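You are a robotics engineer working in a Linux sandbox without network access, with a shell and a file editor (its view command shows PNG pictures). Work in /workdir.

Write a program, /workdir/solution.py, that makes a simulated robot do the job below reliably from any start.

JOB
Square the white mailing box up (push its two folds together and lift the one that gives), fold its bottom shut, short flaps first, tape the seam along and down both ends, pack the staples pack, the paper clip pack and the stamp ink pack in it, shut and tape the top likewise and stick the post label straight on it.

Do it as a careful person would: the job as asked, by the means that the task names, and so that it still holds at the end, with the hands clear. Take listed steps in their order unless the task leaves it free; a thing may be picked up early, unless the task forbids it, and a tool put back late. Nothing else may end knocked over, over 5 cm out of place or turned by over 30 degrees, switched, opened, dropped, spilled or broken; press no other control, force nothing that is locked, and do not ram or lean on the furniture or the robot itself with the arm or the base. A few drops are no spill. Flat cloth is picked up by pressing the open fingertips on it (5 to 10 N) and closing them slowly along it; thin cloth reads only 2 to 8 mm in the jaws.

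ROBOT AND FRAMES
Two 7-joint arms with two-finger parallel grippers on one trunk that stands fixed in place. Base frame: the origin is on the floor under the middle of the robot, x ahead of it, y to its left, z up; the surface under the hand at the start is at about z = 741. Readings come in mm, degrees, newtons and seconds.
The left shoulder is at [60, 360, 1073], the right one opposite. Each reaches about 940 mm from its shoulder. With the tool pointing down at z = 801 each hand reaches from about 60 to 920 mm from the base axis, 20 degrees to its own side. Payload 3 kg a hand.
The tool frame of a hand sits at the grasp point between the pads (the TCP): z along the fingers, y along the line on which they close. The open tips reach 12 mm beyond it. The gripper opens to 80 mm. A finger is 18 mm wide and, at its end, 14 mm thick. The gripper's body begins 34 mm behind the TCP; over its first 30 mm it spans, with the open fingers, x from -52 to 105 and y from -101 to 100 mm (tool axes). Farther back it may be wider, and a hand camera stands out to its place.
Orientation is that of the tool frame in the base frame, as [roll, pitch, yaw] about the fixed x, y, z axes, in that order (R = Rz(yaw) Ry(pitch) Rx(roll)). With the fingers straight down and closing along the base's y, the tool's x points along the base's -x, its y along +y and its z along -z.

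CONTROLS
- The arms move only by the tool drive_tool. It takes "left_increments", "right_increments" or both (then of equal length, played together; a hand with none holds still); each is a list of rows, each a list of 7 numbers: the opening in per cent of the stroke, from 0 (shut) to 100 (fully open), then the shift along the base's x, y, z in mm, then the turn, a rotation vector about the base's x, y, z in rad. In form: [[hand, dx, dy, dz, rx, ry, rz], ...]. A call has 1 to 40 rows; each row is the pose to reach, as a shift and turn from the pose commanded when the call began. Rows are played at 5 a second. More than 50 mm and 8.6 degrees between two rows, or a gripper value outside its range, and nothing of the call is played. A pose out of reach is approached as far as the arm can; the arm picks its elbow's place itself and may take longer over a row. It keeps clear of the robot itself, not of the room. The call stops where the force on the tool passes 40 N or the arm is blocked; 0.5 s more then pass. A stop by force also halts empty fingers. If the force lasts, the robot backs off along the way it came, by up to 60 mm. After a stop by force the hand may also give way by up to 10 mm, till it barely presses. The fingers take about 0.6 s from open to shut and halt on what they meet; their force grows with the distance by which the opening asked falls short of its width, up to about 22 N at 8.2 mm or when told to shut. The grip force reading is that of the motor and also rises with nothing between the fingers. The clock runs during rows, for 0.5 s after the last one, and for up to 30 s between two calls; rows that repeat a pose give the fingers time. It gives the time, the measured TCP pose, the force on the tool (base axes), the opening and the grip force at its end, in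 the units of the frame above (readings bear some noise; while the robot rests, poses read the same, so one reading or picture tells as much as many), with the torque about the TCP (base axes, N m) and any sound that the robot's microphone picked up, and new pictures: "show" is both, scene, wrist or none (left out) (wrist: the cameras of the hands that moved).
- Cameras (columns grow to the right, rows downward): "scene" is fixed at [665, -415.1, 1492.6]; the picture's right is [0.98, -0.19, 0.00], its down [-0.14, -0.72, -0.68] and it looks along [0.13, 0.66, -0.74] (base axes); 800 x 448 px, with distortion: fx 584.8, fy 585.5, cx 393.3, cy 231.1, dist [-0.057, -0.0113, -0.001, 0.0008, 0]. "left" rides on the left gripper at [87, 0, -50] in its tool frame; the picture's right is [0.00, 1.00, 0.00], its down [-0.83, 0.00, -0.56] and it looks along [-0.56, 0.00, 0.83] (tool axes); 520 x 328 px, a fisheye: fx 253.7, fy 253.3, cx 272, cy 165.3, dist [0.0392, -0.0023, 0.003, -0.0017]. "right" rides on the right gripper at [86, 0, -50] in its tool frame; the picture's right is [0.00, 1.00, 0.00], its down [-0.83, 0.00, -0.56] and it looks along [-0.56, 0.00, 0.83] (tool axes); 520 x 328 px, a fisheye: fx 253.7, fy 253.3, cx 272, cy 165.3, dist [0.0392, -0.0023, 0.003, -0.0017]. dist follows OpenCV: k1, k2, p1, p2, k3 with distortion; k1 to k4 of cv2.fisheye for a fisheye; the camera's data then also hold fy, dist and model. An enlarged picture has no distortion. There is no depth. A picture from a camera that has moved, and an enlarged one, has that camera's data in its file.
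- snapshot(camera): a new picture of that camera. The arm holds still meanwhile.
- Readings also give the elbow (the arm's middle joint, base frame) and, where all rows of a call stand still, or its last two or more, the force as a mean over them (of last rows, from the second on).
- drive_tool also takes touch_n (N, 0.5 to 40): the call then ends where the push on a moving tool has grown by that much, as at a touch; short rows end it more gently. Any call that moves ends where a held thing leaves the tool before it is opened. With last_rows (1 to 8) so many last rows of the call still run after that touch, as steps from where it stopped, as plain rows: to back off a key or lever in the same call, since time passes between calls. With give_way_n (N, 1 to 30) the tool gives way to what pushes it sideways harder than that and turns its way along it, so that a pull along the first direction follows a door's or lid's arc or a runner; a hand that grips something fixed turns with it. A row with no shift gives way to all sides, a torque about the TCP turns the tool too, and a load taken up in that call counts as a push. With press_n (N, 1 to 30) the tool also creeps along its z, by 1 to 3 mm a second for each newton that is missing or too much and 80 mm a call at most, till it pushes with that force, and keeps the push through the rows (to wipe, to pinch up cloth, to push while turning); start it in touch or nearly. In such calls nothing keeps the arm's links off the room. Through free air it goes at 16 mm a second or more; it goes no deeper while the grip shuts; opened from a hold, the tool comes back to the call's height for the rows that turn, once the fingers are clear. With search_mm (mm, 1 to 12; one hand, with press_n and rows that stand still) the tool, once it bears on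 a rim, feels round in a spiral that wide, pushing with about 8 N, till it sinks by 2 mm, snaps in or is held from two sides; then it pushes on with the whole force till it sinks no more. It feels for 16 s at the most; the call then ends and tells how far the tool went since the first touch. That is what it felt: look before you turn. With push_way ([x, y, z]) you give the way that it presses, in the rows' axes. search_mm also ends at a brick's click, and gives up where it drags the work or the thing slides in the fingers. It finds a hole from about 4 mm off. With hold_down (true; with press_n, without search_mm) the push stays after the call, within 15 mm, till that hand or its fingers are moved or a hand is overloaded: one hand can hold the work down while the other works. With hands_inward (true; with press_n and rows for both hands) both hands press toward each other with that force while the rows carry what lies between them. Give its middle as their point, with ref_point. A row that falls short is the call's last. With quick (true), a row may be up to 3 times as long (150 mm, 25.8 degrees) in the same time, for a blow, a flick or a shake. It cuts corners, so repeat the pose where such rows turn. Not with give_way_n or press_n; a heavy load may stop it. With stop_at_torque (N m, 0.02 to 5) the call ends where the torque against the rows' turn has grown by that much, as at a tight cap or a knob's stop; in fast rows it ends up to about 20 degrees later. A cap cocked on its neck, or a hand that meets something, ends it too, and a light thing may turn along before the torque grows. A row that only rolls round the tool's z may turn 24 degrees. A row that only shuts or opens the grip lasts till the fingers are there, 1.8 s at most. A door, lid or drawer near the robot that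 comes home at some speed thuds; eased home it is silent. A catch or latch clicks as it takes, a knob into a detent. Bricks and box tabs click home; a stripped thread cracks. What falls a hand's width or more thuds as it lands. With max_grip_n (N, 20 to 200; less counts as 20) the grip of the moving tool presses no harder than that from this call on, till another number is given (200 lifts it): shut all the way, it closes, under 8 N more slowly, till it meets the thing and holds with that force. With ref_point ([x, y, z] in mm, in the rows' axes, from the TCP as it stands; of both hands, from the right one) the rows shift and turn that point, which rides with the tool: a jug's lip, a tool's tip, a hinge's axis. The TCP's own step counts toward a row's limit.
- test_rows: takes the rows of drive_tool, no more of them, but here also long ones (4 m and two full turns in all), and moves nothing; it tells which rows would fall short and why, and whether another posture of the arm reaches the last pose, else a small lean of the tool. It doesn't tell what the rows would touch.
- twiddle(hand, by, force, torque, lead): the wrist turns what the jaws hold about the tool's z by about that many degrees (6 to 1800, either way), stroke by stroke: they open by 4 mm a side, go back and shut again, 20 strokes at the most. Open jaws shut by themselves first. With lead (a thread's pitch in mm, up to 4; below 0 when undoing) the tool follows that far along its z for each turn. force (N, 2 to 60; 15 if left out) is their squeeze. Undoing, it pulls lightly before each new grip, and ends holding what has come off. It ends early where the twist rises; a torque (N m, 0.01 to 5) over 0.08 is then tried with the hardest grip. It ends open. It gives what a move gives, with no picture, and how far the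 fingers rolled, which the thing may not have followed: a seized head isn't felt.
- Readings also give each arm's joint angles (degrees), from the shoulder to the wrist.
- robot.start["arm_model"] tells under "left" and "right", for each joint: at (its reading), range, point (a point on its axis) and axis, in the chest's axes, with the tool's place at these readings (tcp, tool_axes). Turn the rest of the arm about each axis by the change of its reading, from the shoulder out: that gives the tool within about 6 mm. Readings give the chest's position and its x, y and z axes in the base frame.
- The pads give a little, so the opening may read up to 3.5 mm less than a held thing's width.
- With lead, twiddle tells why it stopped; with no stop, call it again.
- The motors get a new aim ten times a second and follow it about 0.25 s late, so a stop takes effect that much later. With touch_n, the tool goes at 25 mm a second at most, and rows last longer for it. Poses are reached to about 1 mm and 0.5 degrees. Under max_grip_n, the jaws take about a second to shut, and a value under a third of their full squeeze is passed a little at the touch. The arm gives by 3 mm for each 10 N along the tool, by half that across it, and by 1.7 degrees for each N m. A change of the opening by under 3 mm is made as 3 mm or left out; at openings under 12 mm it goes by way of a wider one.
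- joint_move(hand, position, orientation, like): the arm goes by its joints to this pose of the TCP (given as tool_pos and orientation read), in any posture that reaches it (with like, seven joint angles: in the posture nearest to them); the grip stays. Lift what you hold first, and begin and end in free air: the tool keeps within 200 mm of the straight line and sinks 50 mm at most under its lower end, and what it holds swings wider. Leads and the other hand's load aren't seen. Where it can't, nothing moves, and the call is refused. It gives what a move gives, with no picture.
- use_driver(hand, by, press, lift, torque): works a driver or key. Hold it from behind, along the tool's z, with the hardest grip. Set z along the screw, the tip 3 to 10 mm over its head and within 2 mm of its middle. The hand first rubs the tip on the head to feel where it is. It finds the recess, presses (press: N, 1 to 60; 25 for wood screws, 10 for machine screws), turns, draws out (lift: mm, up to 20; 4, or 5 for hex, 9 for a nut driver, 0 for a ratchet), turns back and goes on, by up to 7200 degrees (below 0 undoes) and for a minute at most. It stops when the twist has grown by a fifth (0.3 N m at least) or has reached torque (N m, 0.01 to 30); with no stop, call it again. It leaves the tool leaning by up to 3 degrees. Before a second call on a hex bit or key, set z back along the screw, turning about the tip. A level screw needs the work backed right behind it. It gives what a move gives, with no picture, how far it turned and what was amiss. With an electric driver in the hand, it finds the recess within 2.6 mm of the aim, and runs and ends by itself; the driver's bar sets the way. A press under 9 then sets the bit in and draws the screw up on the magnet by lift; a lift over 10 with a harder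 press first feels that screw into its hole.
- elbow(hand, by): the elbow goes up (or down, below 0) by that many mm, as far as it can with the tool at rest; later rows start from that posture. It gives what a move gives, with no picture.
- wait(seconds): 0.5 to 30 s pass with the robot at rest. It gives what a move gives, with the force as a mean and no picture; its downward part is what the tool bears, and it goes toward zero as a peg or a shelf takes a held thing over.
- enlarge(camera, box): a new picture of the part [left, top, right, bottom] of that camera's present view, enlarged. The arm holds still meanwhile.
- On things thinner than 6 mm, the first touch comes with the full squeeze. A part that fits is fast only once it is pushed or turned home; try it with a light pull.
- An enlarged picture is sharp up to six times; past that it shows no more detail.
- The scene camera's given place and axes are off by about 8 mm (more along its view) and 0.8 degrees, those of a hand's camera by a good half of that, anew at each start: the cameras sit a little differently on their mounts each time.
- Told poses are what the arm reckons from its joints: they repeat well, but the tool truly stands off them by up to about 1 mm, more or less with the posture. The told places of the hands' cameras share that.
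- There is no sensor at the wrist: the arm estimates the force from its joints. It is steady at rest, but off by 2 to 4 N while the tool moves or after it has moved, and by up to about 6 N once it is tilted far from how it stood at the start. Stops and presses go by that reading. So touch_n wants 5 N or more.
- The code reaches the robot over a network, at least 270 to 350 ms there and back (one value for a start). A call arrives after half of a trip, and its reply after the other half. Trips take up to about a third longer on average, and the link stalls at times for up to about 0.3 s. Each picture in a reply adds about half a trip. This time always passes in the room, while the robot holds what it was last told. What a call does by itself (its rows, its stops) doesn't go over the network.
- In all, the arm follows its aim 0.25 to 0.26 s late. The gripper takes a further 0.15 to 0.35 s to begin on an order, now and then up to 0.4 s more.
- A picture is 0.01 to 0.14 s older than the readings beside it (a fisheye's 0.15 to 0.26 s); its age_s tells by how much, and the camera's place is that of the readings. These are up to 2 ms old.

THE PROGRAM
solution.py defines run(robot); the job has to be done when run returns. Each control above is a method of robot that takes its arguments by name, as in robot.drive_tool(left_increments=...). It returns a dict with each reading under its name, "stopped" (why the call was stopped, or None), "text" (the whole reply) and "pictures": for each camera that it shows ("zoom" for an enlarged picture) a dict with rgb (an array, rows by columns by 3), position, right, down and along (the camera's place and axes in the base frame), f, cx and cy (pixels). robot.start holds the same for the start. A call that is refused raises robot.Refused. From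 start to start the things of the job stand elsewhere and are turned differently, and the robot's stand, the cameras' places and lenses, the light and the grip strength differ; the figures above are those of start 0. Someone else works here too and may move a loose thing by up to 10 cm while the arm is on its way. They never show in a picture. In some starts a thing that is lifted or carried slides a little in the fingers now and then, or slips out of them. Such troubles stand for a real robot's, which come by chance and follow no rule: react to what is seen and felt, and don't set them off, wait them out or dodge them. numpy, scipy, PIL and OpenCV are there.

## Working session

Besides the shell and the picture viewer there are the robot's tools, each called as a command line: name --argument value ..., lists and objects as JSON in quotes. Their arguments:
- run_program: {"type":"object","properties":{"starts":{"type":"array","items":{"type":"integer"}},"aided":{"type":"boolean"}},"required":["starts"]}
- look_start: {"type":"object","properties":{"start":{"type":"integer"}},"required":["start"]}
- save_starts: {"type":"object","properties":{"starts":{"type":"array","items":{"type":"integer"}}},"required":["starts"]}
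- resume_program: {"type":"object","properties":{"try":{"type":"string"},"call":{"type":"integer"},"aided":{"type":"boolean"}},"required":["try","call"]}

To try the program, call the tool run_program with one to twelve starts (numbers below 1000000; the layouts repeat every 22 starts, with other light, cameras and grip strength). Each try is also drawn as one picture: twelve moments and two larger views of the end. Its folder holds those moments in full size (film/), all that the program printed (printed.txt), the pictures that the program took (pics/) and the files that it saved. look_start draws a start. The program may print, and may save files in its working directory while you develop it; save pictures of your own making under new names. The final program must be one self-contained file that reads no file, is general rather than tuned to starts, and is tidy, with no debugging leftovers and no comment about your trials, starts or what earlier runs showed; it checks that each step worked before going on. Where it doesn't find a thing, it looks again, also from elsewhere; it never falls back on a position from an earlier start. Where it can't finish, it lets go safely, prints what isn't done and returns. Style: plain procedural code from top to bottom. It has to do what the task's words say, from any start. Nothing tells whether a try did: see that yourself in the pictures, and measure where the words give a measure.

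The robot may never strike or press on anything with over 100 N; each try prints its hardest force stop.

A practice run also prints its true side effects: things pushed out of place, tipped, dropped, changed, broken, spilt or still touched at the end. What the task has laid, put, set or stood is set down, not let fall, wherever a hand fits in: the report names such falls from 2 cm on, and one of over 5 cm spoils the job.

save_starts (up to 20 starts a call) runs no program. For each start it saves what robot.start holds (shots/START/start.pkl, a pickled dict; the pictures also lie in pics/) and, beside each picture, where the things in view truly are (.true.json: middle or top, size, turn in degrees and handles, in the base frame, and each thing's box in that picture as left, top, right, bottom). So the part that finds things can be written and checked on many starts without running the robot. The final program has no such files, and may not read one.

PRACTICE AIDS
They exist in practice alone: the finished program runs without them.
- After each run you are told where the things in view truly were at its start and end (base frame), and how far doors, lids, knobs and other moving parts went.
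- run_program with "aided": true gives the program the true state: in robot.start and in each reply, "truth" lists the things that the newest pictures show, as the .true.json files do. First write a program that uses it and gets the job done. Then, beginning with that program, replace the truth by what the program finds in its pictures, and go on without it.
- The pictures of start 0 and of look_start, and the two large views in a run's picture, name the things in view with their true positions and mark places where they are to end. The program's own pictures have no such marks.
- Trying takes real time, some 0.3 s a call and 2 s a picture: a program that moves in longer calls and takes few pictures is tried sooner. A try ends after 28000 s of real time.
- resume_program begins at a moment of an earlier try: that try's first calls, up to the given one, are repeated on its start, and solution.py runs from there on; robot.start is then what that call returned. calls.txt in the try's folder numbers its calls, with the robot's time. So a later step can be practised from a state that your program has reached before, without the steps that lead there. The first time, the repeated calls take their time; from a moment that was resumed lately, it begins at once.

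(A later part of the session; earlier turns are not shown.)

```bash
cd /workdir && sed -n 85,185p runs/080_start63/log.txt | cut -c1-260; ls p; wc -c p/*
```

```text
182  travel left [ 34.   19.    6.8 100.6  -2.4  60.7 -53.1] room 37
186    check box rec 24 0.75 moved [ 1.2 -0.4 -0.1] err [ 0.8 -0.6  0.   0.3] [91.  1. 89.  0. 95.] [-0.  1. -4.  0.  2.]
192  travel left [-51.4  -7.6  74.3 113.4  10.9  66.1 -46. ] room 38
195  travel right [-65.7  50.9 108.6 116.6 -47.2  82.5  -3.2] room 48
199    locate box rec 25 0.69 moved [-0.9 -0.2 -0.1] err [-0.4 -0.3  0.   0.3] [91.  0. 95. -0. 92.] [ 1. -0.  3. -0. -1.]
199  == 7 fold the bottom's long flaps call 199 clock 405 real 393 cpu 50
200  travel right [-55.3  33.6  65.4 123.9  49.   43.4  58.7] room 36
200  route right free 58 ends 58
205  travel left [ 31.5  23.3 -25.  113.7  80.3  73.5  48.2] room 36
211    check box rec 26 0.64 moved [-0.4 -0.5  0.2] err [-0.8 -0.8  0.   0.5] [91.  3. 95. -0. 95.] [ 0.  2.  2. -0.  2.]
216  travel right [-76.2  31.7 108.9 119.  -30.   70.9 -14.9] room 55
220  travel left [-48.6  -6.6  71.9 113.8   9.9  65.6 -45.2] room 36
225    locate box rec 27 0.63 moved [-0.2 -0.1 -0.1] err [-0.6 -0.4  0.   0.2] [92. 53. 93. 53. 92.] [ 1. -1.  0. -0. -1.]
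225  == 8 tape the bottom call 225 clock 480 real 470 cpu 55
225  travel right [-109.5   46.3   97.3  138.1  -53.6   63.1   36.3] room 36
228    locate tape gun rec 28 0.72 moved [ 0.1 -0.7  0.1] err [-1.  -1.   0.   0.2]
229  travel right [  2.   17.4 -11.  130.6   6.1  32.4  83.1] room 36
229  route right free 51 ends 61
236    check tape gun rec 29 0.74 moved [-0.8  1.1 -0.2] err [-1.8  0.1  0.  -0. ]
239  travel right [-25.8  51.1  60.2  77.2  56.3  53.6  67.8] room 14
239  route right free 24 ends 24
243  travel left [-32.5  -2.1  65.9 110.   -6.1  47.9  19.1] room 34
246    held tape gun rec 30 0.66 [2.3 1.  1.1]
247  travel left [ 61.3  17.5 -25.1 108.9   2.2  47.   33.6] room 32
252    check box rec 31 0.53 moved [ 1.2  0.6 -0.1] err [0.6 0.1 0.  0.1] [92. 55. 95. 54. 82.] [ -0.   2.   2.   1. -12.]
254  travel right [-26.   51.7  60.8  77.1  56.8  53.7  67.3] room 14
256 !!   ! 256 drive_tool heard: thud | stopped in row 11 (right hand): the held thing left the tool; the commanded pose is now the measured one
256    File "solution.py", line 2032, in carry_out
    step(*arguments)
    ~~~~^^^^^^^^^^^^
  File "solution.py", line 1672, in tape_seam
    run_tape(top)
    ~~~~~~~~^^^^^
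  File "solution.py", line 1626, in run_tape
    go("right", *legs()[0][:-1], step=15)
    ~~^^^^^^^^^^^^^^^^^^^^^^^^^^^^^^^^^^^
  File "solution.py", line 192, in go
    return move({hand: poses}, **options)
  File "solution.py", line 181, in move
    heard += str(note(reply).get("heard", ""))
                 ~~~~^^^^^^^
  File "solution.py", line 133, in note
    raise Trouble("the %s has slipped out of the jaws" % name)
<run_path>.Trouble: the tape gun has slipped out of the jaws

256  at call 256 L [576.5 -29.7 929.7] F[0.9 1.5 8.2] w60.0 R [ 783.7  -36.2 1049.7] F[ 0.8 -1.3  0.7] w0.0 heard: thud | stopped in row 11 (right hand): the held thing left the tool; the commanded pose is now the measured one
259  babof=85 fbof=86 lbof=92 rbof=93 baw=92 lw=88 rw=88
262  travel left [-48.4  -6.6  71.7 113.8   9.8  65.5 -45.2] room 36
267  travel right [-71.9  38.9 108.  118.3 -36.8  74.6 -10.1] room 56
272    locate box rec 33 0.65 moved [ 0.2 -1.4  0.1] err [-0.5 -0.4  0.   0.3] [92. 55. 92. 55. 92.] [ 0.  1. -0.  2. -1.]
272  travel right [  5.5  64.2  66.7  40.3 -56.7  99.8  -6.6] room 13
276  travel left [-21.5 -21.7  26.  141.9  11.   58.3  -2.9] room 32
278  travel right [  1.2  51.9  59.5  67.4 -44.7  81.2  51.1] room 40
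281    fits 77/79 60/61 44/67 44/67 29/16 42/43 33/28 33/22 26/35 25/40 35/14 36/17 32/14 30/22 30/29 27/29 29/32 30/21 30/31 40/31
281 !!   fallen tape gun rec 34 0.77 at [978.4  51.5 764.4] true [977.0, 52.0, 767.0] up [-0.  -1.5  9.9] yaw -172
281  travel right [ -6.2  72.6  51.3  51.8 -12.9  46.7  47.5] room 25
281  route right free 33 ends 33
285    fits 69/77 69/77 37/61 32/57 38/41 33/42 29/29 29/29 32/38 29/50 32/13 24/9 25/46 25/26 28/40 27/40 28/38 26/24 28/26 36/12
285 !!   fallen tape gun rec 35 0.69 at [978.4  52.8 765.6] true [977.0, 52.0, 767.0] up [-0.1 -1.6  9.9] yaw -172
285  swing (-1, 20, -12) -399.32590735360077
286 !! travel right [  35.6   79.   -25.3   35.6   19.4   57.8 -161.7] room -485
286    File "solution.py", line 2032, in carry_out
    step(*arguments)
    ~~~~^^^^^^^^^^^^
  File "solution.py", line 1670, in tape_seam
    find_gun()
    ~~~~~~~~^^
  File "solution.py", line 1566, in find_gun
    swing_gun_home()
    ~~~~~~~~~~~~~~^^
  File "solution.py", line 1532, in swing_gun_home
    way = approach("tape gun", {"right": [inv(F) @ T for T in swinging_way(F, *choice)]}, 45)["right"]
          ~~~~~~~~^^^^^^^^^^^^^^^^^^^^^^^^^^^^^^^^^^^^^^^^^^^^^^^^^^^^^^^^^^^^^^^^^^^^^^^^^^^
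  File "solution.py", line 1210, in approach
    travel(hand, placed(base(before), ways)[hand], i == 0, [(base(before) @ T, half) for T, half in keep_off])
    ~~~~~~^^^^^^^^^^^^^^^^^^^^^^^^^^^^^^^^^^^^^^^^^^^^^^^^^^^^^^^^^^^^^^^^^^^^^^^^^^^^^^^^^^^^^^^^^^^^^^^^^^^^
  File "solution.py", line 401, in travel
    check(room >= -3 and clearance(hand, goal, [])[0] >= -12, "the %s arm cannot reach its work" % hand)
    ~~~~~^^^^^^^^^^^^^^^^^^^^^^^^^^^^^^^^^^^^^^^^^^^^^^^^^^^^^^^^^^^^^^^^^^^^^^^^^^^^^^^^^^^^^^^^^^^^^^^
  File "solution.py", line 40, in check
    raise Trouble(complaint)
<run_path>.Trouble: the right arm cannot reach its work

286  at call 286 L [ 486.1  316.3 1053.9] F[0.2 1.7 0.5] w80.0 R [853.8 -27.7 932.8] F[ 2.1 -0.9 -1.8] w45.0 
289  babof=53 fbof=53 lbof=92 rbof=93 baw=92 lw=88
291  travel right [-67.7  47.8 108.3 117.5 -44.7  80.   -4.7] room 51
294  travel left [-46.8  -5.7  70.6 113.7   8.8  65.4 -44.4] room 34
298    locate box rec 37 0.65 moved [-0.   0.4  0. ] err [-0.5  0.   0.   0.3] [93. 55. 99. 55. 92.] [ 0.  1.  6.  2. -1.]
298  travel right [ -7.1  58.8  60.3  63.8 -69.   69.8 -21.8] room 37
302  travel right [ -4.5  57.3  55.4  65.5 -40.6  55.5  72.8] room 38
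305    fits 74/77 57/62 41/64 36/57 35/10 40/40 29/32 27/27 33/33 31/30 26/27 30/43 24/13 26/46 29/18 31/26 26/12 26/44 24/41 31/29
305 !!   fallen tape gun rec 38 0.74 at [980.2  53.1 762.5] true [977.0, 52.0, 767.0] up [-0.  -1.5  9.9] yaw -173
305  travel right [ -5.4  73.4  51.3  49.9 -13.   47.4  47.3] room 23
308    fits 71/76 56/60 39/62 30/57 32/20 31/20 27/4 28/39 24/34 26/37 28/42 24/20 24/21 22/51 21/29 26/39 26/14 26/37 27/30 27/30
308 !!   fallen tape gun rec 39 0.71 at [979.7  53.9 764. ] true [977.0, 52.0, 767.0] up [-0.1 -1.6  9.9] yaw -172
308  swing (1, -20, 0) -432.57334819177595
309 !! travel right [19.6 49.3  3.1 84.3 -0.6 23.8 16.2] room -395
309    File "solution.py", line 2032, in carry_out
    step(*arguments)
    ~~~~^^^^^^^^^^^^
  File "solution.py", line 1670, in tape_seam
1base.py
2kin.py
3ways.py
4shape.py
5look.py
6find.py
7job.py
dev.py
devtruth.py
  7740 p/1base.py
 10326 p/2kin.py
 10915 p/3ways.py
  4235 p/4shape.py
 11225 p/5look.py
 11929 p/6find.py
 36855 p/7job.py
  8158 p/dev.py
  1768 p/devtruth.py
103151 total
```

```bash
cd /workdir && cat p/7job.py
```

```text
def view(hand, point, azimuth, far, slope, other_idle=True):
    """Bring a hand's camera to look at a point from that far and about that steeply, if the arm reaches there."""
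    sight, poses = unit((-.56, 0, .83)), []
    for roll, less in product((0, -35, 35, -70, 70), (0, 6, 12)):
        R = rot(Z, azimuth) @ rot(Y, slope - less - 56) @ tool(0 * Z, -Z, -X)[:3, :3] @ rot(sight, roll)
        poses.append(frame(point - R @ (far * sight + (87, 0, -50)), R))
    room = postures(hand, [np.eye(4)], poses, solids(), 16)[1].max(1)
    room = np.minimum(room, hand_clearance([np.eye(4)], 80, poses, solids()) / 3)
    best = poses[np.argmax(np.minimum(room, 8))]
    if reaches(hand, [best]):
        grip(hand, 80)
        travel(hand, [best], other_idle)


def nearest_first(hands, point):
    return sorted(hands, key=lambda hand: np.linalg.norm(S["aim"][hand][:2, 3] - point[:2]))


def look_at(name, hands=HANDS):
    """Find a thing with the free hands' cameras; failing that, look from elsewhere and all over the table."""
    hands = [hand for hand in hands if hand not in S["held"]]
    for swing, farther in ((0, 0), (20, 80), (-10, 0), (35, 40)):
        before, middle = S["at"][name], middle_of(name)
        for i, hand in enumerate(nearest_first(hands, middle)):
            if name == "box":
                view(hand, middle, heading(middle) + (swing - 62) * SIDE[hand], 400 + farther, 52, i == 0)
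            else:
                view(hand, middle, heading(middle - 360 * SIDE[hand] * Y) + swing * SIDE[hand], 300 + farther, 56)
        pics = pictures(hands)
        if not locate(name, pics):
            locate(name, pics + (look_over_table(0) if swing < 0 and not S["held"] else pictures(["scene"])), all_over(name))
        elif gap(before, S["at"][name])[0] < 50:
            return pics
    raise Trouble("the %s was not found as it should be" % name)


def look_for_fallen(hand, name):
    """Find a thing that has left the jaws, from three sides or more."""
    pics = []
    for swing, far in ((-20, 400), (25, 400), (0, 300), (45, 330), (-40, 330), (10, 460)):
        middle = middle_of(name)
        with suppress(Trouble):
            view(hand, middle, heading(middle - 360 * SIDE[hand] * Y) + swing * SIDE[hand], far, 60)
            pics += pictures([hand])
            match, F = search_fallen(name, pics[-3:]) if len(pics) > 1 else (0, None)
            fallen(name, pics[-3:], match, F)  # DEV
            if match > ENOUGH / 2:
                put(name, F)
            if match > ENOUGH and len(pics) > 2:
                return F
    put(name, shifted(S["at"][name], (at(S["at"]["table"], (200, -700, 30)) - middle_of(name)) / 3))
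    raise Trouble("the %s was not found again" % name)


def expect(F=None, **form):
    """See that the box has become so, at a new place if one is given; if not, it is taken to be as it was."""
    place, old = S["at"]["box"], dict(S["form"])
    reform(F, **form)
    try:
        pics = look_at("box")
    except Trouble:
        reform(place, **old)
        raise
    if F is not None:
        S["homes"]["box"] = S["at"]["box"]
    return pics


def approach(name, ways, openings, base=lambda F: F, keep_off=()):
    """Bring the hands to the beginning of their ways at a thing, and see that it is still there; gives the ways."""
    confirmed = False
    for attempt in range(4):
        before = S["at"][name]
        for i, hand in enumerate(nearest_first(ways, before[:3, 3])):
            grip(hand, openings[hand] if isinstance(openings, dict) else openings)
            travel(hand, placed(base(before), ways)[hand], i == 0, [(base(before) @ T, half) for T, half in keep_off])
        if still_there(name, list(ways)) or confirmed:
            return placed(base(S["at"][name]), ways)
        look_at(name, HANDS if name == "box" else list(ways))
        confirmed = gap(before, S["at"][name])[0] < 5
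        check(name != "box" or close(before, S["at"][name], 20, 5), "the box has been moved")
    raise Trouble("the %s does not stay in its place" % name)


def look_over_table(swing):
    """Pictures of both ends of the table and of its middle."""
    pics = []
    for hand, x, y in (("left", 250, -520), ("left", 280, -280), ("right", 250, -680), ("right", 180, -980))[not swing::1 + (not swing)]:
        point = at(S["at"]["table"], (x, y, 30))
        view(hand, point, heading(point - 360 * SIDE[hand] * Y) + swing * SIDE[hand], 350, 56)
        pics += pictures([hand])
    return pics + pictures(["scene"])


def find_all(names, pics, enough=ENOUGH):
    """Search the table for things, in these pictures and then in others; gives the names of those not found."""
    for swing in (20, -10, None):
        names = [name for name in names if not locate(name, pics, all_over(name), enough)]
        if not names or swing is None:
            return names
        pics = look_over_table(swing)


def feel_table():
    """The table's height, felt at a free spot."""
    down, table = tool(12 * Z, -Z, -X), S["at"]["table"]
    spots = [table @ frame((x, y, 0)) for x in (60, 100) for y in range(-420, -200, 30)]
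    clear = hand_clearance([down], 30, spots, solids("table", "room"))
    T = spots[np.argmax(np.minimum(clear, 45))] @ down
    grip("left", 30)
    travel("left", [shifted(T, 130 * Z), T], True)
    go("left", shifted(T, 25 * Z), step=20)
    height = touch_down("left", 50)[2, 3] - 12.3
    go("left", shifted(T, 130 * Z))
    return height


def survey():
    """Find the table and the flat box, set the cameras right on the box, then find the other things."""
    S.update(at={}, solids={}, form=dict(stance="lying", shear=2, upper=[0, 0, 0, 0], lower=0, taped=False))
    S["mount"] = {camera: np.zeros(6) for camera in (*HANDS, "scene")}
    for attempt in range(3):
        first = pictures(S["mount"])
        S["white"] = {pic["name"]: guess_white(pic) for pic in first}
        if find_table(first, TABLE_HEIGHT):
            break
        move({hand: [shifted(S["aim"][hand], (-30, 0, 50))] for hand in HANDS})
    check("table" in S["at"], "the table was not found")
    locate("leaflet", first, all_over("leaflet"))
    check(not find_all(["box"], first, 0.6 * ENOUGH), "the flat box was not found")
    middle, pics = at(S["at"]["box"], -75 * Y), []
    for hand in HANDS[::-1]:
        park(HANDS[hand == "left"])
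        for azimuth, far, slope in ((-85, 320, 68), (20, 330, 50), (-30, 270, 50)):
            view(hand, middle + 40 * SIDE[hand] * Y, heading(middle) + azimuth * SIDE[hand], far, slope)
            pics += pictures([hand])
    pics += look_over_table(0)
    check(locate("box", pics[:6], enough=0.4 * ENOUGH) and calibrate(pics, 10), "the box does not lie still")
    find_table(first + pics, S["at"]["box"][2, 3])
    find_all(["leaflet", "board"], first + pics)
    missing = find_all(["tape gun", "label feeder"], pics[6:]) or find_all(PACKS, pics[6:])
    check(not missing, "not found: " + ", ".join(missing))
    up = feel_table() - S["at"]["table"][2, 3]
    for name, F in S["at"].items():
        put(name, shifted(F, up * Z))
    calibrate(pics, 0.1)
    find_table(first + pics, S["at"]["table"][2, 3])
    put("box", shifted(S["at"]["box"], (S["at"]["table"] - S["at"]["box"])[2, 3] * Z))
    surveyed(first + pics)  # DEV
    expect(S["at"]["box"])


def best_place(ways, turns, radius, near, depths=(80, 100, 120, 140), more=(), free=None, local=()):
    """The place on the table, facing away from the robot by about one of the turns, where the hands best do these ways."""
    table, things = S["at"]["table"], solids("box", "wings", "table")
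    ahead = at(inv(table), (640, 0, 0))[1]
    spots = [at(table, (x, ahead + y, 0)) for x in depths for y in range(-150, 301, 30)]
    places = np.array([frame(p, rot(Z, heading(p) + turn)) for p in spots for turn in turns] + list(more))
    for finer in range(3):
        clear = np.min([hand_clearance(way, opening, places, things) for hand, way, opening in ways], 0)
        clear = np.minimum(clear, [free(F) for F in places] if free else distance(places[:, :3, 3], things) - radius)
        depth = at(inv(table), places[:, :3, 3])[:, 0]
        worth = 2 * np.minimum(clear, 8) + 0.3 * np.minimum(clear, 25) + 0.1 * np.minimum(depth, 115)
        worth += [4 * (max(gap(F, near)) < 1) - gap(F, near)[0] / 100 for F in places]
        room = np.full(len(places), 25.0)
        likely = np.argsort(np.abs(places[:, 1, 3]) / 20 + places[:, 0, 3] / 20 - worth)[:90]
        for hand, way, opening in ways:
            rooms = postures(hand, way[::2] + way[-1:], places[likely], solids("box", "wings"), 14, local)[1]
            room[likely] = np.minimum(room[likely], rooms.max(1))
            total = worth + room + 3 * np.minimum(room - 10, 0)
            likely = likely[np.argsort(-total[likely], kind="stable")[:max(25, len(likely) * 3 // 4)]]
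        best = places[likely[0]]
        log("place", at(inv(table), best[:3, 3]), heading(best[:3, 0]).round(), "room %.0f clear %.0f" % (room[likely[0]], clear[likely[0]]))  # DEV
        if room[likely[0]] > 10 and clear[likely[0]] > 5:
            break
        places = np.array([shifted(F, table[:3, :3] @ (x, y, 0)) @ frame(R=rot(Z, turn)) for F in places[likely[:4]]
                           for x, y, turn in product((0, 10), (-14, -7, 0, 7, 14), (-4, 0, 4))])
    return best


def both(ways, opening, F=np.eye(4)):
    return [(hand, way, opening) for hand, way in placed(F, ways).items()]


def plan_slide(start):
    """A small step that frees the flat box from its neighbours, and a place beyond where both hands have room at its folds."""
    def low_edges(blocks):
        P = marked(outline(blocks, 6), blocks)[0]
        return P[P[:, 2] < start[2, 3] + 25]

    def margin(places, most):
        """The least room round the box at these places; the gun, which turns at the lightest touch, counts thrice."""
        flat = [block(np.eye(4), (-126, -261, -99), (126, 110, 99))]
        room = [distance(at_each(np.linalg.inv(places), P), flat).min() for P in (gun, others)]
        return min(room[0], room[1] + 8, most) + 2 * min(0, room[0] - 6)

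    def effort(step):
        return sum(gap(step, np.eye(4))) / 20 + abs(at(step, handle) - handle)[0] / 5

    def on_way(step, F, most):
        return margin([between(start @ step, F, t) for t in np.linspace(0, 1, 12)], most)

    def free(F):
        return margin([F], 25) + 3 * (max(on_way(step, F, 5) for step in steps) - 5)

    gun, others = low_edges(S["solids"]["tape gun"]), low_edges(solids("box", "wings", "table", "room", "tape gun"))
    handle = at(inv(start) @ S["at"]["tape gun"], (-290, 33, 0))
    lines = [[frame(y * Y, rot(Z, turn)) for y in range(-60, 61, 5)] for turn in (-6, -3, 0, 3, 6)]
    steps = [max(line, key=lambda step: margin([start @ step], most) - effort(step)) for line in lines for most in (7, 16)]
    work = both(squaring_ways(27), 40) + both(opening_ways(), 50) + both(rolling_ways(113, 95, 125.5, -45), 60)
    goal = best_place(work, (-20, -10, 0, 10), 0, start, (85, 105, 125, 150), [start], free)
    aside = max(steps, key=lambda step: on_way(step, goal, 12) - effort(step))  # DEV
    log("aside", aside[:2, 3], heading(aside[:3, 0]).round(), np.array([[distance(P, [block(F, (-126, -261, -99), (126, 110, 99))]).min() for F in [start] + [between(start @ aside, goal, t) for t in (0, .1, .2, .4, .6, .8, 1)]] for P in (gun, others)]).round().astype(int).tolist())  # DEV
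    return max(steps, key=lambda step: on_way(step, goal, 12) - effort(step)), goal


def slide_flat_box():
    start = S["at"]["box"]
    aside, goal = plan_slide(start)
    if max(gap(start, goal)) > 1:
        approach("box", sliding_ways(aside, inv(start) @ goal), 60)
        ways = placed(S["at"]["box"], sliding_ways(aside, inv(S["at"]["box"]) @ goal))
        move(part(ways, 1, 2))
        for hand, way in ways.items():
            up = touch_down(hand, 30)[2, 3] - way[2][2, 3] - 3
            ways[hand] = [shifted(T, up * Z) for T in way]
        move(part(ways, 2, -1), step=12, turn=3)
        move(part(ways, -1), step=15)
        expect(goal)
        check(close(goal, S["at"]["box"], 25, 8), "the box did not slide to its place")


def lift_fold():
    if S["form"]["shear"] > 15:
        return
    for attempt in range(2):
        look_at("tape gun", ["right"])
        if hand_clearance(opening_ways()["right"], 50, [S["at"]["box"]], S["solids"]["tape gun"])[0] > 2:
            break
        slide_flat_box()
    ways = approach("box", opening_ways(), 50)
    move({hand: [shifted(ways[hand][1], 18 * Z)] for hand in HANDS}, step=5, touch_n=10)
    felt = [touch_down(hand, 36)[2, 3] - 12 - S["at"]["table"][2, 3] for hand in HANDS]
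    log("felt", felt)  # DEV
    check(max(felt) < 4, "a finger did not come down to the table")
    ways = {hand: [shifted(T, up * Z) for T in ways[hand]] for hand, up in zip(HANDS, felt)}
    move(part(ways, 1, 11), step=5)
    move(part(ways, 11), step=12)
    expect(shear=27)
    check(S["form"]["shear"] > 15, "the fold did not stay up")


def square_box():
    if S["form"]["shear"] > 80:
        return
    ways = approach("box", squaring_ways(S["form"]["shear"]), {"left": 50, "right": 40})
    move(part(ways, 1, 2), step=20)
    move({"left": ways["left"][2:-2], "right": ways["right"][2:-10]}, step=6)
    st("square")  # DEV
    go("left", *ways["left"][-2:])
    go("right", *ways["right"][-10:-5], step=6)
    st("over")  # DEV
    wait(3 if S["form"]["shear"] < 60 else 20)
    go("right", *ways["right"][-5:], step=6)
    expect(shear=90)
    check(S["form"]["shear"] > 80, "the box does not stay square")


def roll(half, before, after, first, base, goal, turn=90):
    """Tip the box away from the robot between both hands, carrying the clamp's foot to the goal."""
    approach("box", rolling_ways(half, before, after, first, inv(base(S["at"]["box"])) @ goal, turn), 60, base)
    F = base(S["at"]["box"])
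    ways = placed(F, rolling_ways(half, before, after, first, inv(F) @ goal, turn))
    move(part(ways, 1, 2), step=20)
    move(part(ways, 2, 3), step=5)
    move(part(ways, 3, -2), step=15)
    move(part(ways, -2, -1), step=5)
    move(part(ways, -1))


def bring_box_back():
    """If the box has got out of its place, slide or carry it there again."""
    home, stance, shear = S["homes"]["box"], S["form"]["stance"], S["form"]["shear"]
    turn = 90 * (abs(unit(home[:2, 3]) @ home[:2, 0]) < 0.8)
    if close(facing(home, turn), facing(S["at"]["box"], turn), 20, 5):
        return
    S["homes"]["box"] = S["at"]["box"]
    if holds("right", "tape gun"):
        put_gun_back()
    if shear < 5:
        slide_flat_box()
    elif shear > 80 and not S["held"]:
        height = {"lying": 95, "standing": 126, "on end": 114, "upright": 75}[stance]
        roll(113 if turn or stance == "lying" else 78.5, height, height, 0, lambda F: facing(F, turn), facing(home, turn), 0)
        expect(home)


def turn_box(goal, rim, sides):
    """Pinch the flap of one of those sides and drag the box round to the goal, which may be met either way round."""
< truncated lines 302-442 >
... check(abs(grip("right", 0) - 22) < 3, "the jaws missed the gun's handle")
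    take("right", "tape gun", GUN_HOLD)
    go("right", *way[2:], step=15, turn=4)


def put_gun_back():
    home = S["homes"]["tape gun"]
    if not holds("right", "tape gun"):
        find_gun()
        if close(home, S["at"]["tape gun"], 30, 12):
            return
        fetch_gun()
    way = [home @ T @ S["held"]["right"][1] for T in raising_way()[::-1]]
    travel("right", way)
    go("right", *way, step=12, turn=4)
    release("right", 60)
    go("right", shifted(way[-1], 100 * Z))


def run_tape(top):
    """Run the gun up the far end, along the seam and down the near end, while the left hand holds the flaps down."""
    def legs():
        return [[F @ T @ S["held"]["right"][1] for T in leg] for leg in taping_way(top)]

    def roller():
        return inv(F) @ measured("right") @ inv(S["held"]["right"][1])

    def has_sunk(mm):
        """Take note that the roller hangs that much lower than reckoned: the gun may slide in the jaws."""
        take("right", "tape gun", inv(F @ shifted(roller(), -mm * Z)) @ measured("right"))

    def sticks(heard, dabs):
        """Whether the tape is heard to unroll, if need be after dabbing it on the end wall."""
        for dab in dabs:
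            if "rip" not in heard:
                heard = go("right", *[shifted(S["aim"]["right"], k * dab * F[:3, 0]) for k in (1, -1, -1, 0)], step=2 * dab)
                gs(F)  # DEV
        return "rip" in heard

    F = facing(S["at"]["box"])
    travel("right", sum(legs(), []), True)
    view("left", at(F, (HALF_L + 25, 0, top + 110)), heading(F[:3, 0]) - 15, 330, 32, False)
    take("right", "tape gun", seen_hold("right", "left"))
    if not close(GUN_HOLD, S["held"]["right"][1], 14, 12):
        put_gun_back()
        raise Trouble("the tape gun has slid in the jaws")
    gun_room = block(frame(top * Z), (55, -25, 100), (190, 25, 310))
    pressing = approach("box", {"left": holding_way(top)}, 60, facing, [gun_room])["left"]
    go("left", *pressing[:2], step=15)
    go("left", pressing[2], step=6)
    F = facing(S["at"]["box"])
    travel("right", sum(legs(), []))
    go("right", *legs()[0][:-1], step=15)
    heard = go("right", legs()[0][-1], step=3)
    gs(F)  # DEV
    F = F @ frame(np.clip(roller()[0, 3] - HALF_L - 15, -2, 4) * X)
    check(sticks(heard, (4, 8, 12, 16, 20)), "the tape did not take hold")
    heard = go("right", *legs()[1][:3], step=6)
    gs(F)  # DEV
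    if "rip" not in heard:
        sticks(go("right", legs()[1][1], step=6), (4, 8, 12))
    for i in range(3, 7):
        for attempt in range(5):
            go("right", *legs()[1][i - bool(attempt):i + 1], step=6)
            gs(F)  # DEV
            if roller()[0, 3] < taping_way(top)[1][i][0, 3] + 2.5:
                break
            has_sunk(5)
        check(width("right") < 24, "the gun's roller is caught")
    for attempt in range(4):
        above = roller()[2, 3] - top - 12.4
        if abs(above) > 1.5:
            has_sunk(above)
            go("right", legs()[1][-2], step=3)
            gs(F)  # DEV
    first, second, cut, away = legs()[1:]
    go("right", first[-1], step=6)
    gs(F)  # DEV
    go("left", pressing[3], step=8)
    grip("left", 80)
    go("left", *pressing[4:7])
    go("left", pressing[7], step=5)
    for T in second:
        go("right", T, step=6, turn=3)
        gs(F)  # DEV
    for T in cut:
        heard = go("right", T, turn=2)
        gs(F)  # DEV
        if "snap" in heard:
            break
    go("right", *away, step=10)
    go("left", pressing[6], pressing[5], step=10)


def tape_seam(top):
    if not holds("right", "tape gun"):
        find_gun()
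        fetch_gun()
    run_tape(top)
    reform(long=90, short=90)
    carry_out("put the tape gun back", put_gun_back)
    check(not holds("right", "tape gun"), "the tape gun is still in the hand")
    del S["homes"]["tape gun"]
    pics = expect(long=90, short=90, taped=True)
    F = facing(S["at"]["box"])
    shares = [coloured(pics, at(F, list(product(range(-104, 105, 8), (-8, 8), [top + 2]))), "tape")]
    for hand, (end, azimuth) in zip(HANDS if F[1, 3] > 0 else HANDS[::-1], ((1, -115), (-1, -30))):
        tab = at(F, list(product([end * (HALF_L + 4)], (-8, 8), top - np.arange(14, 43, 4))))
        view(hand, tab[0], heading(F[:3, 0]) + azimuth * SIDE[hand], 320, 44)
        pics += pictures([hand])
        shares.append(coloured(pics[-1:], tab, "tape"))
    log("tape", np.round(shares, 2), loud=not min(shares) > .9); record("tape", "box", pics)  # DEV
    if np.any(np.less(shares, (0.92, 0.7, 0.7))):
        reform(taped=False)
        raise Trouble("the tape does not lie all along the seam")


def turn_box_over():
    if S["form"]["stance"] == "standing":
        goal = facing(S["at"]["box"]) @ frame(23 * X)
        roll(78.5, 126, 114, -45, facing, goal)
        expect(goal, short=0, long=0, stance="on end", shear=180 - S["form"]["shear"], lower=90, taped=False)
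    goal = S["at"]["box"] @ frame(-23 * X)
    roll(78.5, 114, 75, -60, lambda F: F @ frame(-23 * X), goal)
    expect(goal, stance="upright")


def spread_long_flaps():
    ways = approach("box", spreading_ways(UPRIGHT, 108), 70, facing)
    move(part(ways, 1, 2), step=15)
    move(part(ways, 2, 9), step=8)
    wait(7)
    move(part(ways, 9), step=10)
    expect(long=-65)
    check(max(S["form"]["upper"][::2]) < -50, "a long flap does not stay open")


def find_pack(name):
    """Find a pack; if it has fallen and stands on end, lay it down."""
    if name not in S["homes"]:
        return look_at(name, ["left"])
    for attempt in range(3):
        look_for_fallen("left", name)
        reframe(name, 90)
        thickness, breadth, height = S["size"][name]
        if height < 68:
            return
        tip_over("left", name, level(S["at"][name]), thickness / 2, height - 10)
    raise Trouble("the %s does not lie down" % name)


def pick_pack(name):
    """Take a pack with the left hand, from the side and with the opening that leave most room."""
    find_pack(name)
    choices, rooms = [], []
    for turn, more in product(range(0, 360, 90), (0, 5, 10, 15, 20, -8, -15)):
        reframe(name, turn)
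        F, size, hold = S["at"][name], S["size"][name], pack_hold(name, more)
        if size[0] <= PACKS[name][0] and size[1] < 68:
            way = [hold @ frame(-70 * Z), hold]
            reach = posture("left", [F @ T for T in way])[1]
            for spare in (24, 16, 10):
                choices.append((F, size, way, min(80, size[1] + spare)))
                clear = hand_clearance(way, choices[-1][3], [F], solids(name, "table", "board"))[0]
                rooms.append(min(reach, 10, 4 * reach - 6) - abs(more) / 2 + spare / 4 + min(clear, 0))
    F, size, way, opening = choices[np.argmax(rooms)]
    log("hold", np.argmax(rooms), size, np.array(rooms)[::3].round())  # DEV
    S["size"][name] = size
    put(name, F)
    above, on = approach(name, {"left": way}, opening)["left"]
    S["homes"].setdefault(name, S["at"][name])
    go("left", above, on, step=15)
    check(abs(grip("left", size[1] - 5) - size[1]) < 3.8, "the jaws missed the " + name)
    st(name, ["left"])  # DEV
    take("left", name, way[-1])
    S["first sight"] = seen_hold("left", "left")
    go("left", shifted(on, 15 * Z), shifted(above, 20 * Z), step=15)


def set_pack_down(way):
    """Lower the left hand's pack through its poses, or till it stands on something, and let go of it."""
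    name, hold = S["held"]["left"]
    way = [T @ hold for T in way]
    go("left", way[0], step=15)
    go("left", *way[1:], step=5, touch_n=10)
    st("down", ["left"])  # DEV
    top = at(measured("left") @ inv(hold), S["size"][name][2] * Z)[2] - S["at"]["table"][2, 3]
    check(top < UPRIGHT - 8, "the %s met something on its way down" % name)
    release("left", min(80, S["size"][name][1] + 14))
    go("left", shifted(S["aim"]["left"], 30 * Z), step=8)
    go("left", way[0])


def seen_in_box(name):
    """Whether the left camera shows a pack's colour inside the box."""
    inside = at(S["at"]["box"], [(x, y, 60) for x in range(-104, 105, 8) for y in range(-68, 69, 8)])
    pics = pictures(["left"])
    share = coloured(pics, inside, looks(name)[0][1])
    log(name, "share %.3f" % share, loud=not share > .05); record("stowed", name, pics)  # DEV
    if share > 0.02:
        S["solids"].pop(name, None)
    return share > 0.02


def stow(name):
    def way(hold):
        return stowing_way(name, np.clip(np.degrees(np.arcsin(hold[0, 2])) - STOWAGE[name][2], -15, 20))

    if name in S["homes"] and not holds("left", name):
        approach("box", {"left": [stowing_way(name)[0] @ pack_hold(name)]}, 80, lambda F: facing(F, 90))
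        if seen_in_box(name):
            return
    if not holds("left", name):
        pick_pack(name)
    hold = S["held"]["left"][1]
    approach("box", {"left": [T @ hold for T in way(hold)]}, S["grip"]["left"], lambda F: facing(F, 90))
    sight = seen_hold("left", "left")
    hold, S["first sight"] = hold @ inv(S["first sight"]) @ sight, sight
    take("left", name, hold)
    set_pack_down([facing(S["at"]["box"], 90) @ T for T in way(hold)])
    check(seen_in_box(name), "the %s is not seen in the box" % name)


def peel_label():
    look_at("label feeder", ["right"])
    way = approach("label feeder", {"right": peeling_way()}, 80)["right"]
    go("right", *way[:2], step=15)
    go("right", *way[2:], step=4)
    for opening in (80, 54, 27):
        grip("right", opening)
        go("right", way[-1] @ frame((40 - opening / 2) * Y), step=4)
    with suppress(Trouble):                       # the label may jerk at the jaws as they shut
        grip("right", 0)
    F = S["at"]["label feeder"]
    go("right", *[shifted(S["aim"]["right"], F[:3, :3] @ (-up / 3, 0, up)) for up in (18, 48, 108)], step=8)
    pics = pictures(["right"])
    record("peeled", None, pics)  # DEV
    check(not coloured(pics, at(F, list(product(range(40, 100, 4), range(-24, 25, 8), [0]))), "dark") < 0.6, "the label is still on its feeder")
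    take("right", "label", np.eye(4))


def stick_label(top):
    if not holds("right", "label"):
        park("left")
        peel_label()
    ways = approach("box", {"right": labelling_ways(top)["right"]}, 0, facing)
    go("right", *ways["right"], step=5)
    del S["held"]["right"]
    F = facing(S["at"]["box"])
    pin = placed(F, labelling_ways(top))["left"]
    grip("left", 50)
    travel("left", pin)
    go("left", *pin[1:], step=6)
    grip("right", 10)
    go("right", S["aim"]["right"] @ frame(-35 * Z), step=2)
    go("right", shifted(S["aim"]["right"], 60 * Z))
    go("left", pin[1], pin[0], step=10)
    put("label", F @ frame((0, LABEL_SIDE, top + 1)))


def smooth_label(top):
    way = approach("box", {"left": smoothing_way(top)}, 0, facing)["left"]
    go("left", *way, step=5)
    pics = look_at("box")
    check(locate("label", pics, enough=0.8 * ENOUGH), "the label is not seen on the box")
    face = at(S["at"]["label"], list(product(range(-44, 45, 2), range(-10, 23, 2), [0])))
    check(np.mean([contrast(pic, face) for pic in pics]) > 0.22, "the label's print is not seen on the box")
    label = inv(facing(S["at"]["box"])) @ S["at"]["label"]
    log("label", label[:3, 3], heading(label[:3, 0]), loud=True)  # DEV
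    check(abs(label[1, 0]) < sin(10), "the label is not straight")


def turn_for_taping(rim):
    turn_box(taping_place(rim + 1.5), rim, (0, 2))


def turn_for_packing():
    work = [("left", [T @ pack_hold(name) for T in stowing_way(name)], 70) for name in PACKS] + both(short_flap_ways(UPRIGHT, 155), 80)
    ends = [block(frame(side * HALF_L * Y), (-HALF_W, -2, 0), (HALF_W, 2, UPRIGHT + FLAP - 4)) for side in (-1, 1)]
    place = best_place(work, (-45, -35, -25, -15), 135, S["at"]["box"], local=ends)
    turn_box(place @ frame(R=rot(Z, 90)), UPRIGHT, (1, 3))
    park("right")


def back_off():
    """Draw both hands away from what they touch, the right one first."""
    for hand in HANDS[::-1]:
        here = measured(hand)
        ways = [[shifted(here, far * unit(d)) for far in (25, 50, 90)] for d in (Z, Z - 2 * here[:3, 2], Z + SIDE[hand] * Y, Z + X, Z - X)]
        free = [sum(clearance(hand, solve(hand, T, joints(hand))[0], solids())[0] for T in way) for way in ways]
        with suppress(Trouble):
            if hand not in S["held"]:
                grip(hand, max(S["grip"][hand], 30))
            if clearance(hand, joints(hand), solids())[0] < 40:
                go(hand, *ways[np.argmax(free)], step=10)


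def let_go():
    """Put down what the hands hold and bring them clear."""
    back_off()
    with suppress(Trouble):
        if holds("right", "tape gun"):
            put_gun_back()
        if "left" in S["held"]:
            name, hold = S["held"]["left"]
            way = [shifted(S["homes"][name], up * Z) for up in (100, 0)]
            travel("left", [T @ hold for T in way], True)
            set_pack_down(way)
    for hand in HANDS if "table" in S["at"] else ():
        with suppress(Trouble):
            park(hand)


STEPS = [("find the things", survey), ("slide the flat box clear", slide_flat_box), ("lift its fold", lift_fold),
         ("square it up", square_box), ("stand it bottom up", stand_box_up),
         ("fold the bottom's short flaps", fold_short_flaps, STANDING), ("turn it for taping", turn_for_taping, STANDING),
         ("fold the bottom's long flaps", fold_long_flaps, STANDING), ("tape the bottom", tape_seam, STANDING + 1.5),
         ("turn it over", turn_box_over), ("spread the top's long flaps", spread_long_flaps),
         ("turn it for packing", turn_for_packing), *[("pack the " + name, stow, name) for name in PACKS],
         ("fold the top's short flaps", fold_short_flaps, UPRIGHT), ("turn it back for taping", turn_for_taping, UPRIGHT),
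         ("fold the top's long flaps", fold_long_flaps, UPRIGHT), ("tape the top", tape_seam, UPRIGHT + 1.5),
         ("stick the label on", stick_label, UPRIGHT + 1.5), ("press the label down", smooth_label, UPRIGHT + 1.5)]


def carry_out(words, step, *arguments):
    """Do a step; where it goes wrong, back off, look at the box and try again."""
    for attempt in range(5):
        try:
            if attempt:
                back_off()
            if attempt and step is not survey:
                look_at("box")
                bring_box_back()
            step(*arguments)
            return True
        except (Trouble, S["robot"].Refused) as trouble:
            print("Could not %s: %s." % (words, trouble))
            dev_fail()  # DEV
    return False


def run(robot):
    begin(robot)
    for i, step in enumerate(STEPS):
        if dev_skip(i, step[0]):  # DEV
            continue  # DEV
        if not carry_out(*step):
            print("Not done:", "; ".join(step[0] for step in STEPS[i:]))
            break
    if dev_end():  # DEV
        return  # DEV
    let_go()
```

```bash
cd /workdir && sed -n 300,445p p/7job.py
```

```text
def turn_box(goal, rim, sides):
    """Pinch the flap of one of those sides and drag the box round to the goal, which may be met either way round."""
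    def way(start, hold, end):
        drag = [between(start, end, t) @ hold[-1] for t in np.linspace(0.1, 1, 10)]
        return [start @ T for T in hold] + drag + [shifted(drag[-1], 55 * Z)]

    start = S["at"]["box"]
    holds = [hold for side in sides for hold in flap_holds(rim, side, S["form"]["upper"][side])]
    ends = [end for end in (goal, goal @ frame(R=rot(Z, 180))) if gap(start, end)[1] < 135]
    choices = [(hand, hold, end) for hand in HANDS for hold in holds for end in ends]
    rooms = []
    for hand, hold, end in choices:
        parked = block(frame(R=rot(Z, heading(start[:3, 3]))) @ frame((0, -SIDE[hand] * 400, start[2, 3])), (0, -170, 250), (500, 170, 900))
        room = postures(hand, way(start, hold, end), [np.eye(4)], solids("box", "wings") + [parked], 20)[1].max()
        rooms.append(min(room, 30) - gap(start, end)[1] / 10)
    hand, hold, end = choices[np.argmax(rooms)]
    log("turn", hand, np.array(rooms))  # DEV
    park(HANDS[hand == "left"])
    approach("box", {hand: [inv(start) @ T for T in way(start, hold, end)]}, 50)
    poses = way(S["at"]["box"], hold, end)
    go(hand, *poses[:2], step=15)
    check(grip(hand, 0) > 0.8, "the jaws missed the flap")
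    go(hand, *poses[2:-1], step=15, turn=5)
    grip(hand, 40)
    go(hand, poses[-1])
    expect(end, long=0.75 * np.mean(S["form"]["upper"][::2]))
    check(close(end, S["at"]["box"], 25, 8), "the box did not turn to its place")


def taping_place(top):
    work = [("right", [T @ GUN_HOLD for leg in taping_way(top) for T in leg], 22), ("left", holding_way(top), 60)]
    if top > STANDING:
        work += both(long_flap_ways(STANDING, 0), 70) + both(rolling_ways(78.5, 126, 114, -45), 60)
        work += both(rolling_ways(78.5, 114, 75, -60), 60)
    else:
        work += both(long_flap_ways(UPRIGHT, -65), 70) + both(labelling_ways(top), 50)
    return best_place(work, (-20, -10, 0, 10), 135, S["at"]["box"])


def stand_box_up():
    work = both(short_flap_ways(STANDING, 155), 80) + both(rolling_ways(113, 95, 125.5, -45), 60, frame(18 * X))
    goal = best_place(work, (-20, -10, 0, 10), 135, S["at"]["box"])
    middle = frame(-HALF_W * cos(S["form"]["shear"]) * Y)
    roll(113, 95, 125.5, -45, lambda F: F @ middle, goal @ frame(18 * X))
    expect(goal @ frame(R=rot(Z, 90)), stance="standing", shear=90)


def fold_short_flaps(rim):
    ways = short_flap_ways(rim, 155)
    if not all(reaches(hand, way) for hand, way in placed(facing(S["at"]["box"], 90), ways).items()):
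        turn_box(best_place(both(ways, 80), (-30, -20, -10, 0), 135, S["at"]["box"]) @ frame(R=rot(Z, 90)), rim, (1, 3))
    ways = approach("box", ways, 80, lambda F: facing(F, 90))
    move(part(ways, 1, 2), step=15)
    move(part(ways, 2, -4), step=6)
    wait(12)
    move(part(ways, -4, -1), step=8)
    move(part(ways, -1))
    expect(short=92)
    check(min(S["form"]["upper"][1::2]) > 82, "a short flap springs up too far")


def fold_long_flaps(rim):
    ways = approach("box", long_flap_ways(rim, min(S["form"]["upper"][::2])), 70, facing)
    move(part(ways, 1, 2), step=15)
    move(part(ways, 2, -4), step=6)
    wait(30)
    move(part(ways, -4), step=10)
    expect(long=50)
    check(min(S["form"]["upper"][::2]) > 38, "a long flap springs up too far")


def room_for(hand, name, way, opening):
    """The room that an arm and its hand have on a way to a thing."""
    return min(posture(hand, way)[1], 5 + hand_clearance(way, opening, [np.eye(4)], solids(name, "table", "board"))[0])


def tip_over(hand, name, F, half, height):
    """Lay down a thing that stands on the frame's origin, best along its x, or else the other way."""
    ways, rooms = [], []
    for back, turn, lean in product((0, 180), range(0, 360, 90), (0, 25)):
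        G = F @ frame(R=rot(Z, back))
        ways.append([turned(G @ T, np.cross(F[:3, 3], Z), lean, at(G @ T, 12 * Z)) for T in tipping_way(half, height, turn)])
        landing = at(G, (half + 0.7 * height, 0, 10))
        free = min(distance(landing, solids(name, "table", "board")) - height / 2, at(inv(S["at"]["table"]), landing)[0])
        rooms.append(min(free / 3, room_for(hand, name, ways[-1], 0), 15) - back / 60 - lean / 10)
    way = approach(name, {hand: [inv(S["at"][name]) @ T for T in ways[np.argmax(rooms)]]}, 80)[hand]
    log("tip", np.round(rooms))  # DEV
    grip(hand, 0)
    go(hand, *way[:2], step=15)
    go(hand, *way[2:], step=5)


def swing_gun_home():
    """Take the gun lightly by the end of its handle, so that it hangs, and lay it at its place right side up."""
    def worth(camera, lean, roll):
        return min(room_for("right", "tape gun", swinging_way(F, camera, lean, roll), 45), 15) - abs(lean) / 10 - abs(roll) / 2

    F, home = S["at"]["tape gun"], S["homes"]["tape gun"]
    choice = max(product((1, -1), (0, -20, 20, 40), (0, -12, 12)), key=lambda choice: worth(*choice))
    log("swing", choice, worth(*choice))  # DEV
    way = approach("tape gun", {"right": [inv(F) @ T for T in swinging_way(F, *choice)]}, 45)["right"]
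    go("right", *way[:2], step=15)
    check(abs(grip("right", 18) - 23) < 3.5, "the jaws missed the gun's handle")
    take("right", "tape gun", tool((-278, 33, 0), X, choice[0] * Z))
    go("right", *way[2:], shifted(way[-1], 90 * Z), step=12)
    way = swinging_way(home, choice[0], steepest=84)[::-1]
    above = shifted(way[0], 40 * Z)
    travel("right", [turned(above, np.cross(Z, home[:3, 0]), 30, above[:3, 3]), above] + way)
    go("right", above, turn=3)
    longer = max(0, touch_down("right", 80)[2, 3] - way[0][2, 3])
    st("hung %.1f" % (measured("right")[2, 3] - home[2, 3] + 29), ["right"])  # DEV
    go("right", *[shifted(T, longer * cos(12 * i) * Z) for i, T in enumerate(way[:-1])], step=8)
    release("right", 45)
    put("tape gun", home)
    go("right", way[-1])


def gun_way():
    return [shifted(GUN_HOLD, 100 * Z)] + [T @ GUN_HOLD for T in raising_way()]


def find_gun():
    """Find the gun; if it has fallen, see that it lies flat where the hand can raise it."""
    for attempt in range(4 * ("tape gun" in S["homes"])):
        F = look_for_fallen("right", "tape gun")
        table = S["at"]["table"][2, 3]
        flat = frame((*F[:2, 3], table + 29), level(F)[:3, :3])
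        if close(F, flat, 8, 6) and room_for("right", "tape gun", [flat @ T for T in gun_way()], 60) > 5:
            put("tape gun", flat)
            break
        check(attempt < 3, "the tape gun does not lie flat")
        if abs(F[2, 2]) < 0.5:
            tip_over("right", "tape gun", frame((*at(F, (-104, 60, 0))[:2], table), rot(Z, heading(-F[:3, 2]))), 25, 88)
        else:
            swing_gun_home()
    look_at("tape gun", ["right"])


def fetch_gun():
    way = approach("tape gun", {"right": gun_way()}, 60)["right"]
    S["homes"].setdefault("tape gun", S["at"]["tape gun"])
    go("right", *way[:2], step=20)
    check(abs(grip("right", 0) - 22) < 3, "the jaws missed the gun's handle")
    take("right", "tape gun", GUN_HOLD)
    go("right", *way[2:], step=15, turn=4)
```

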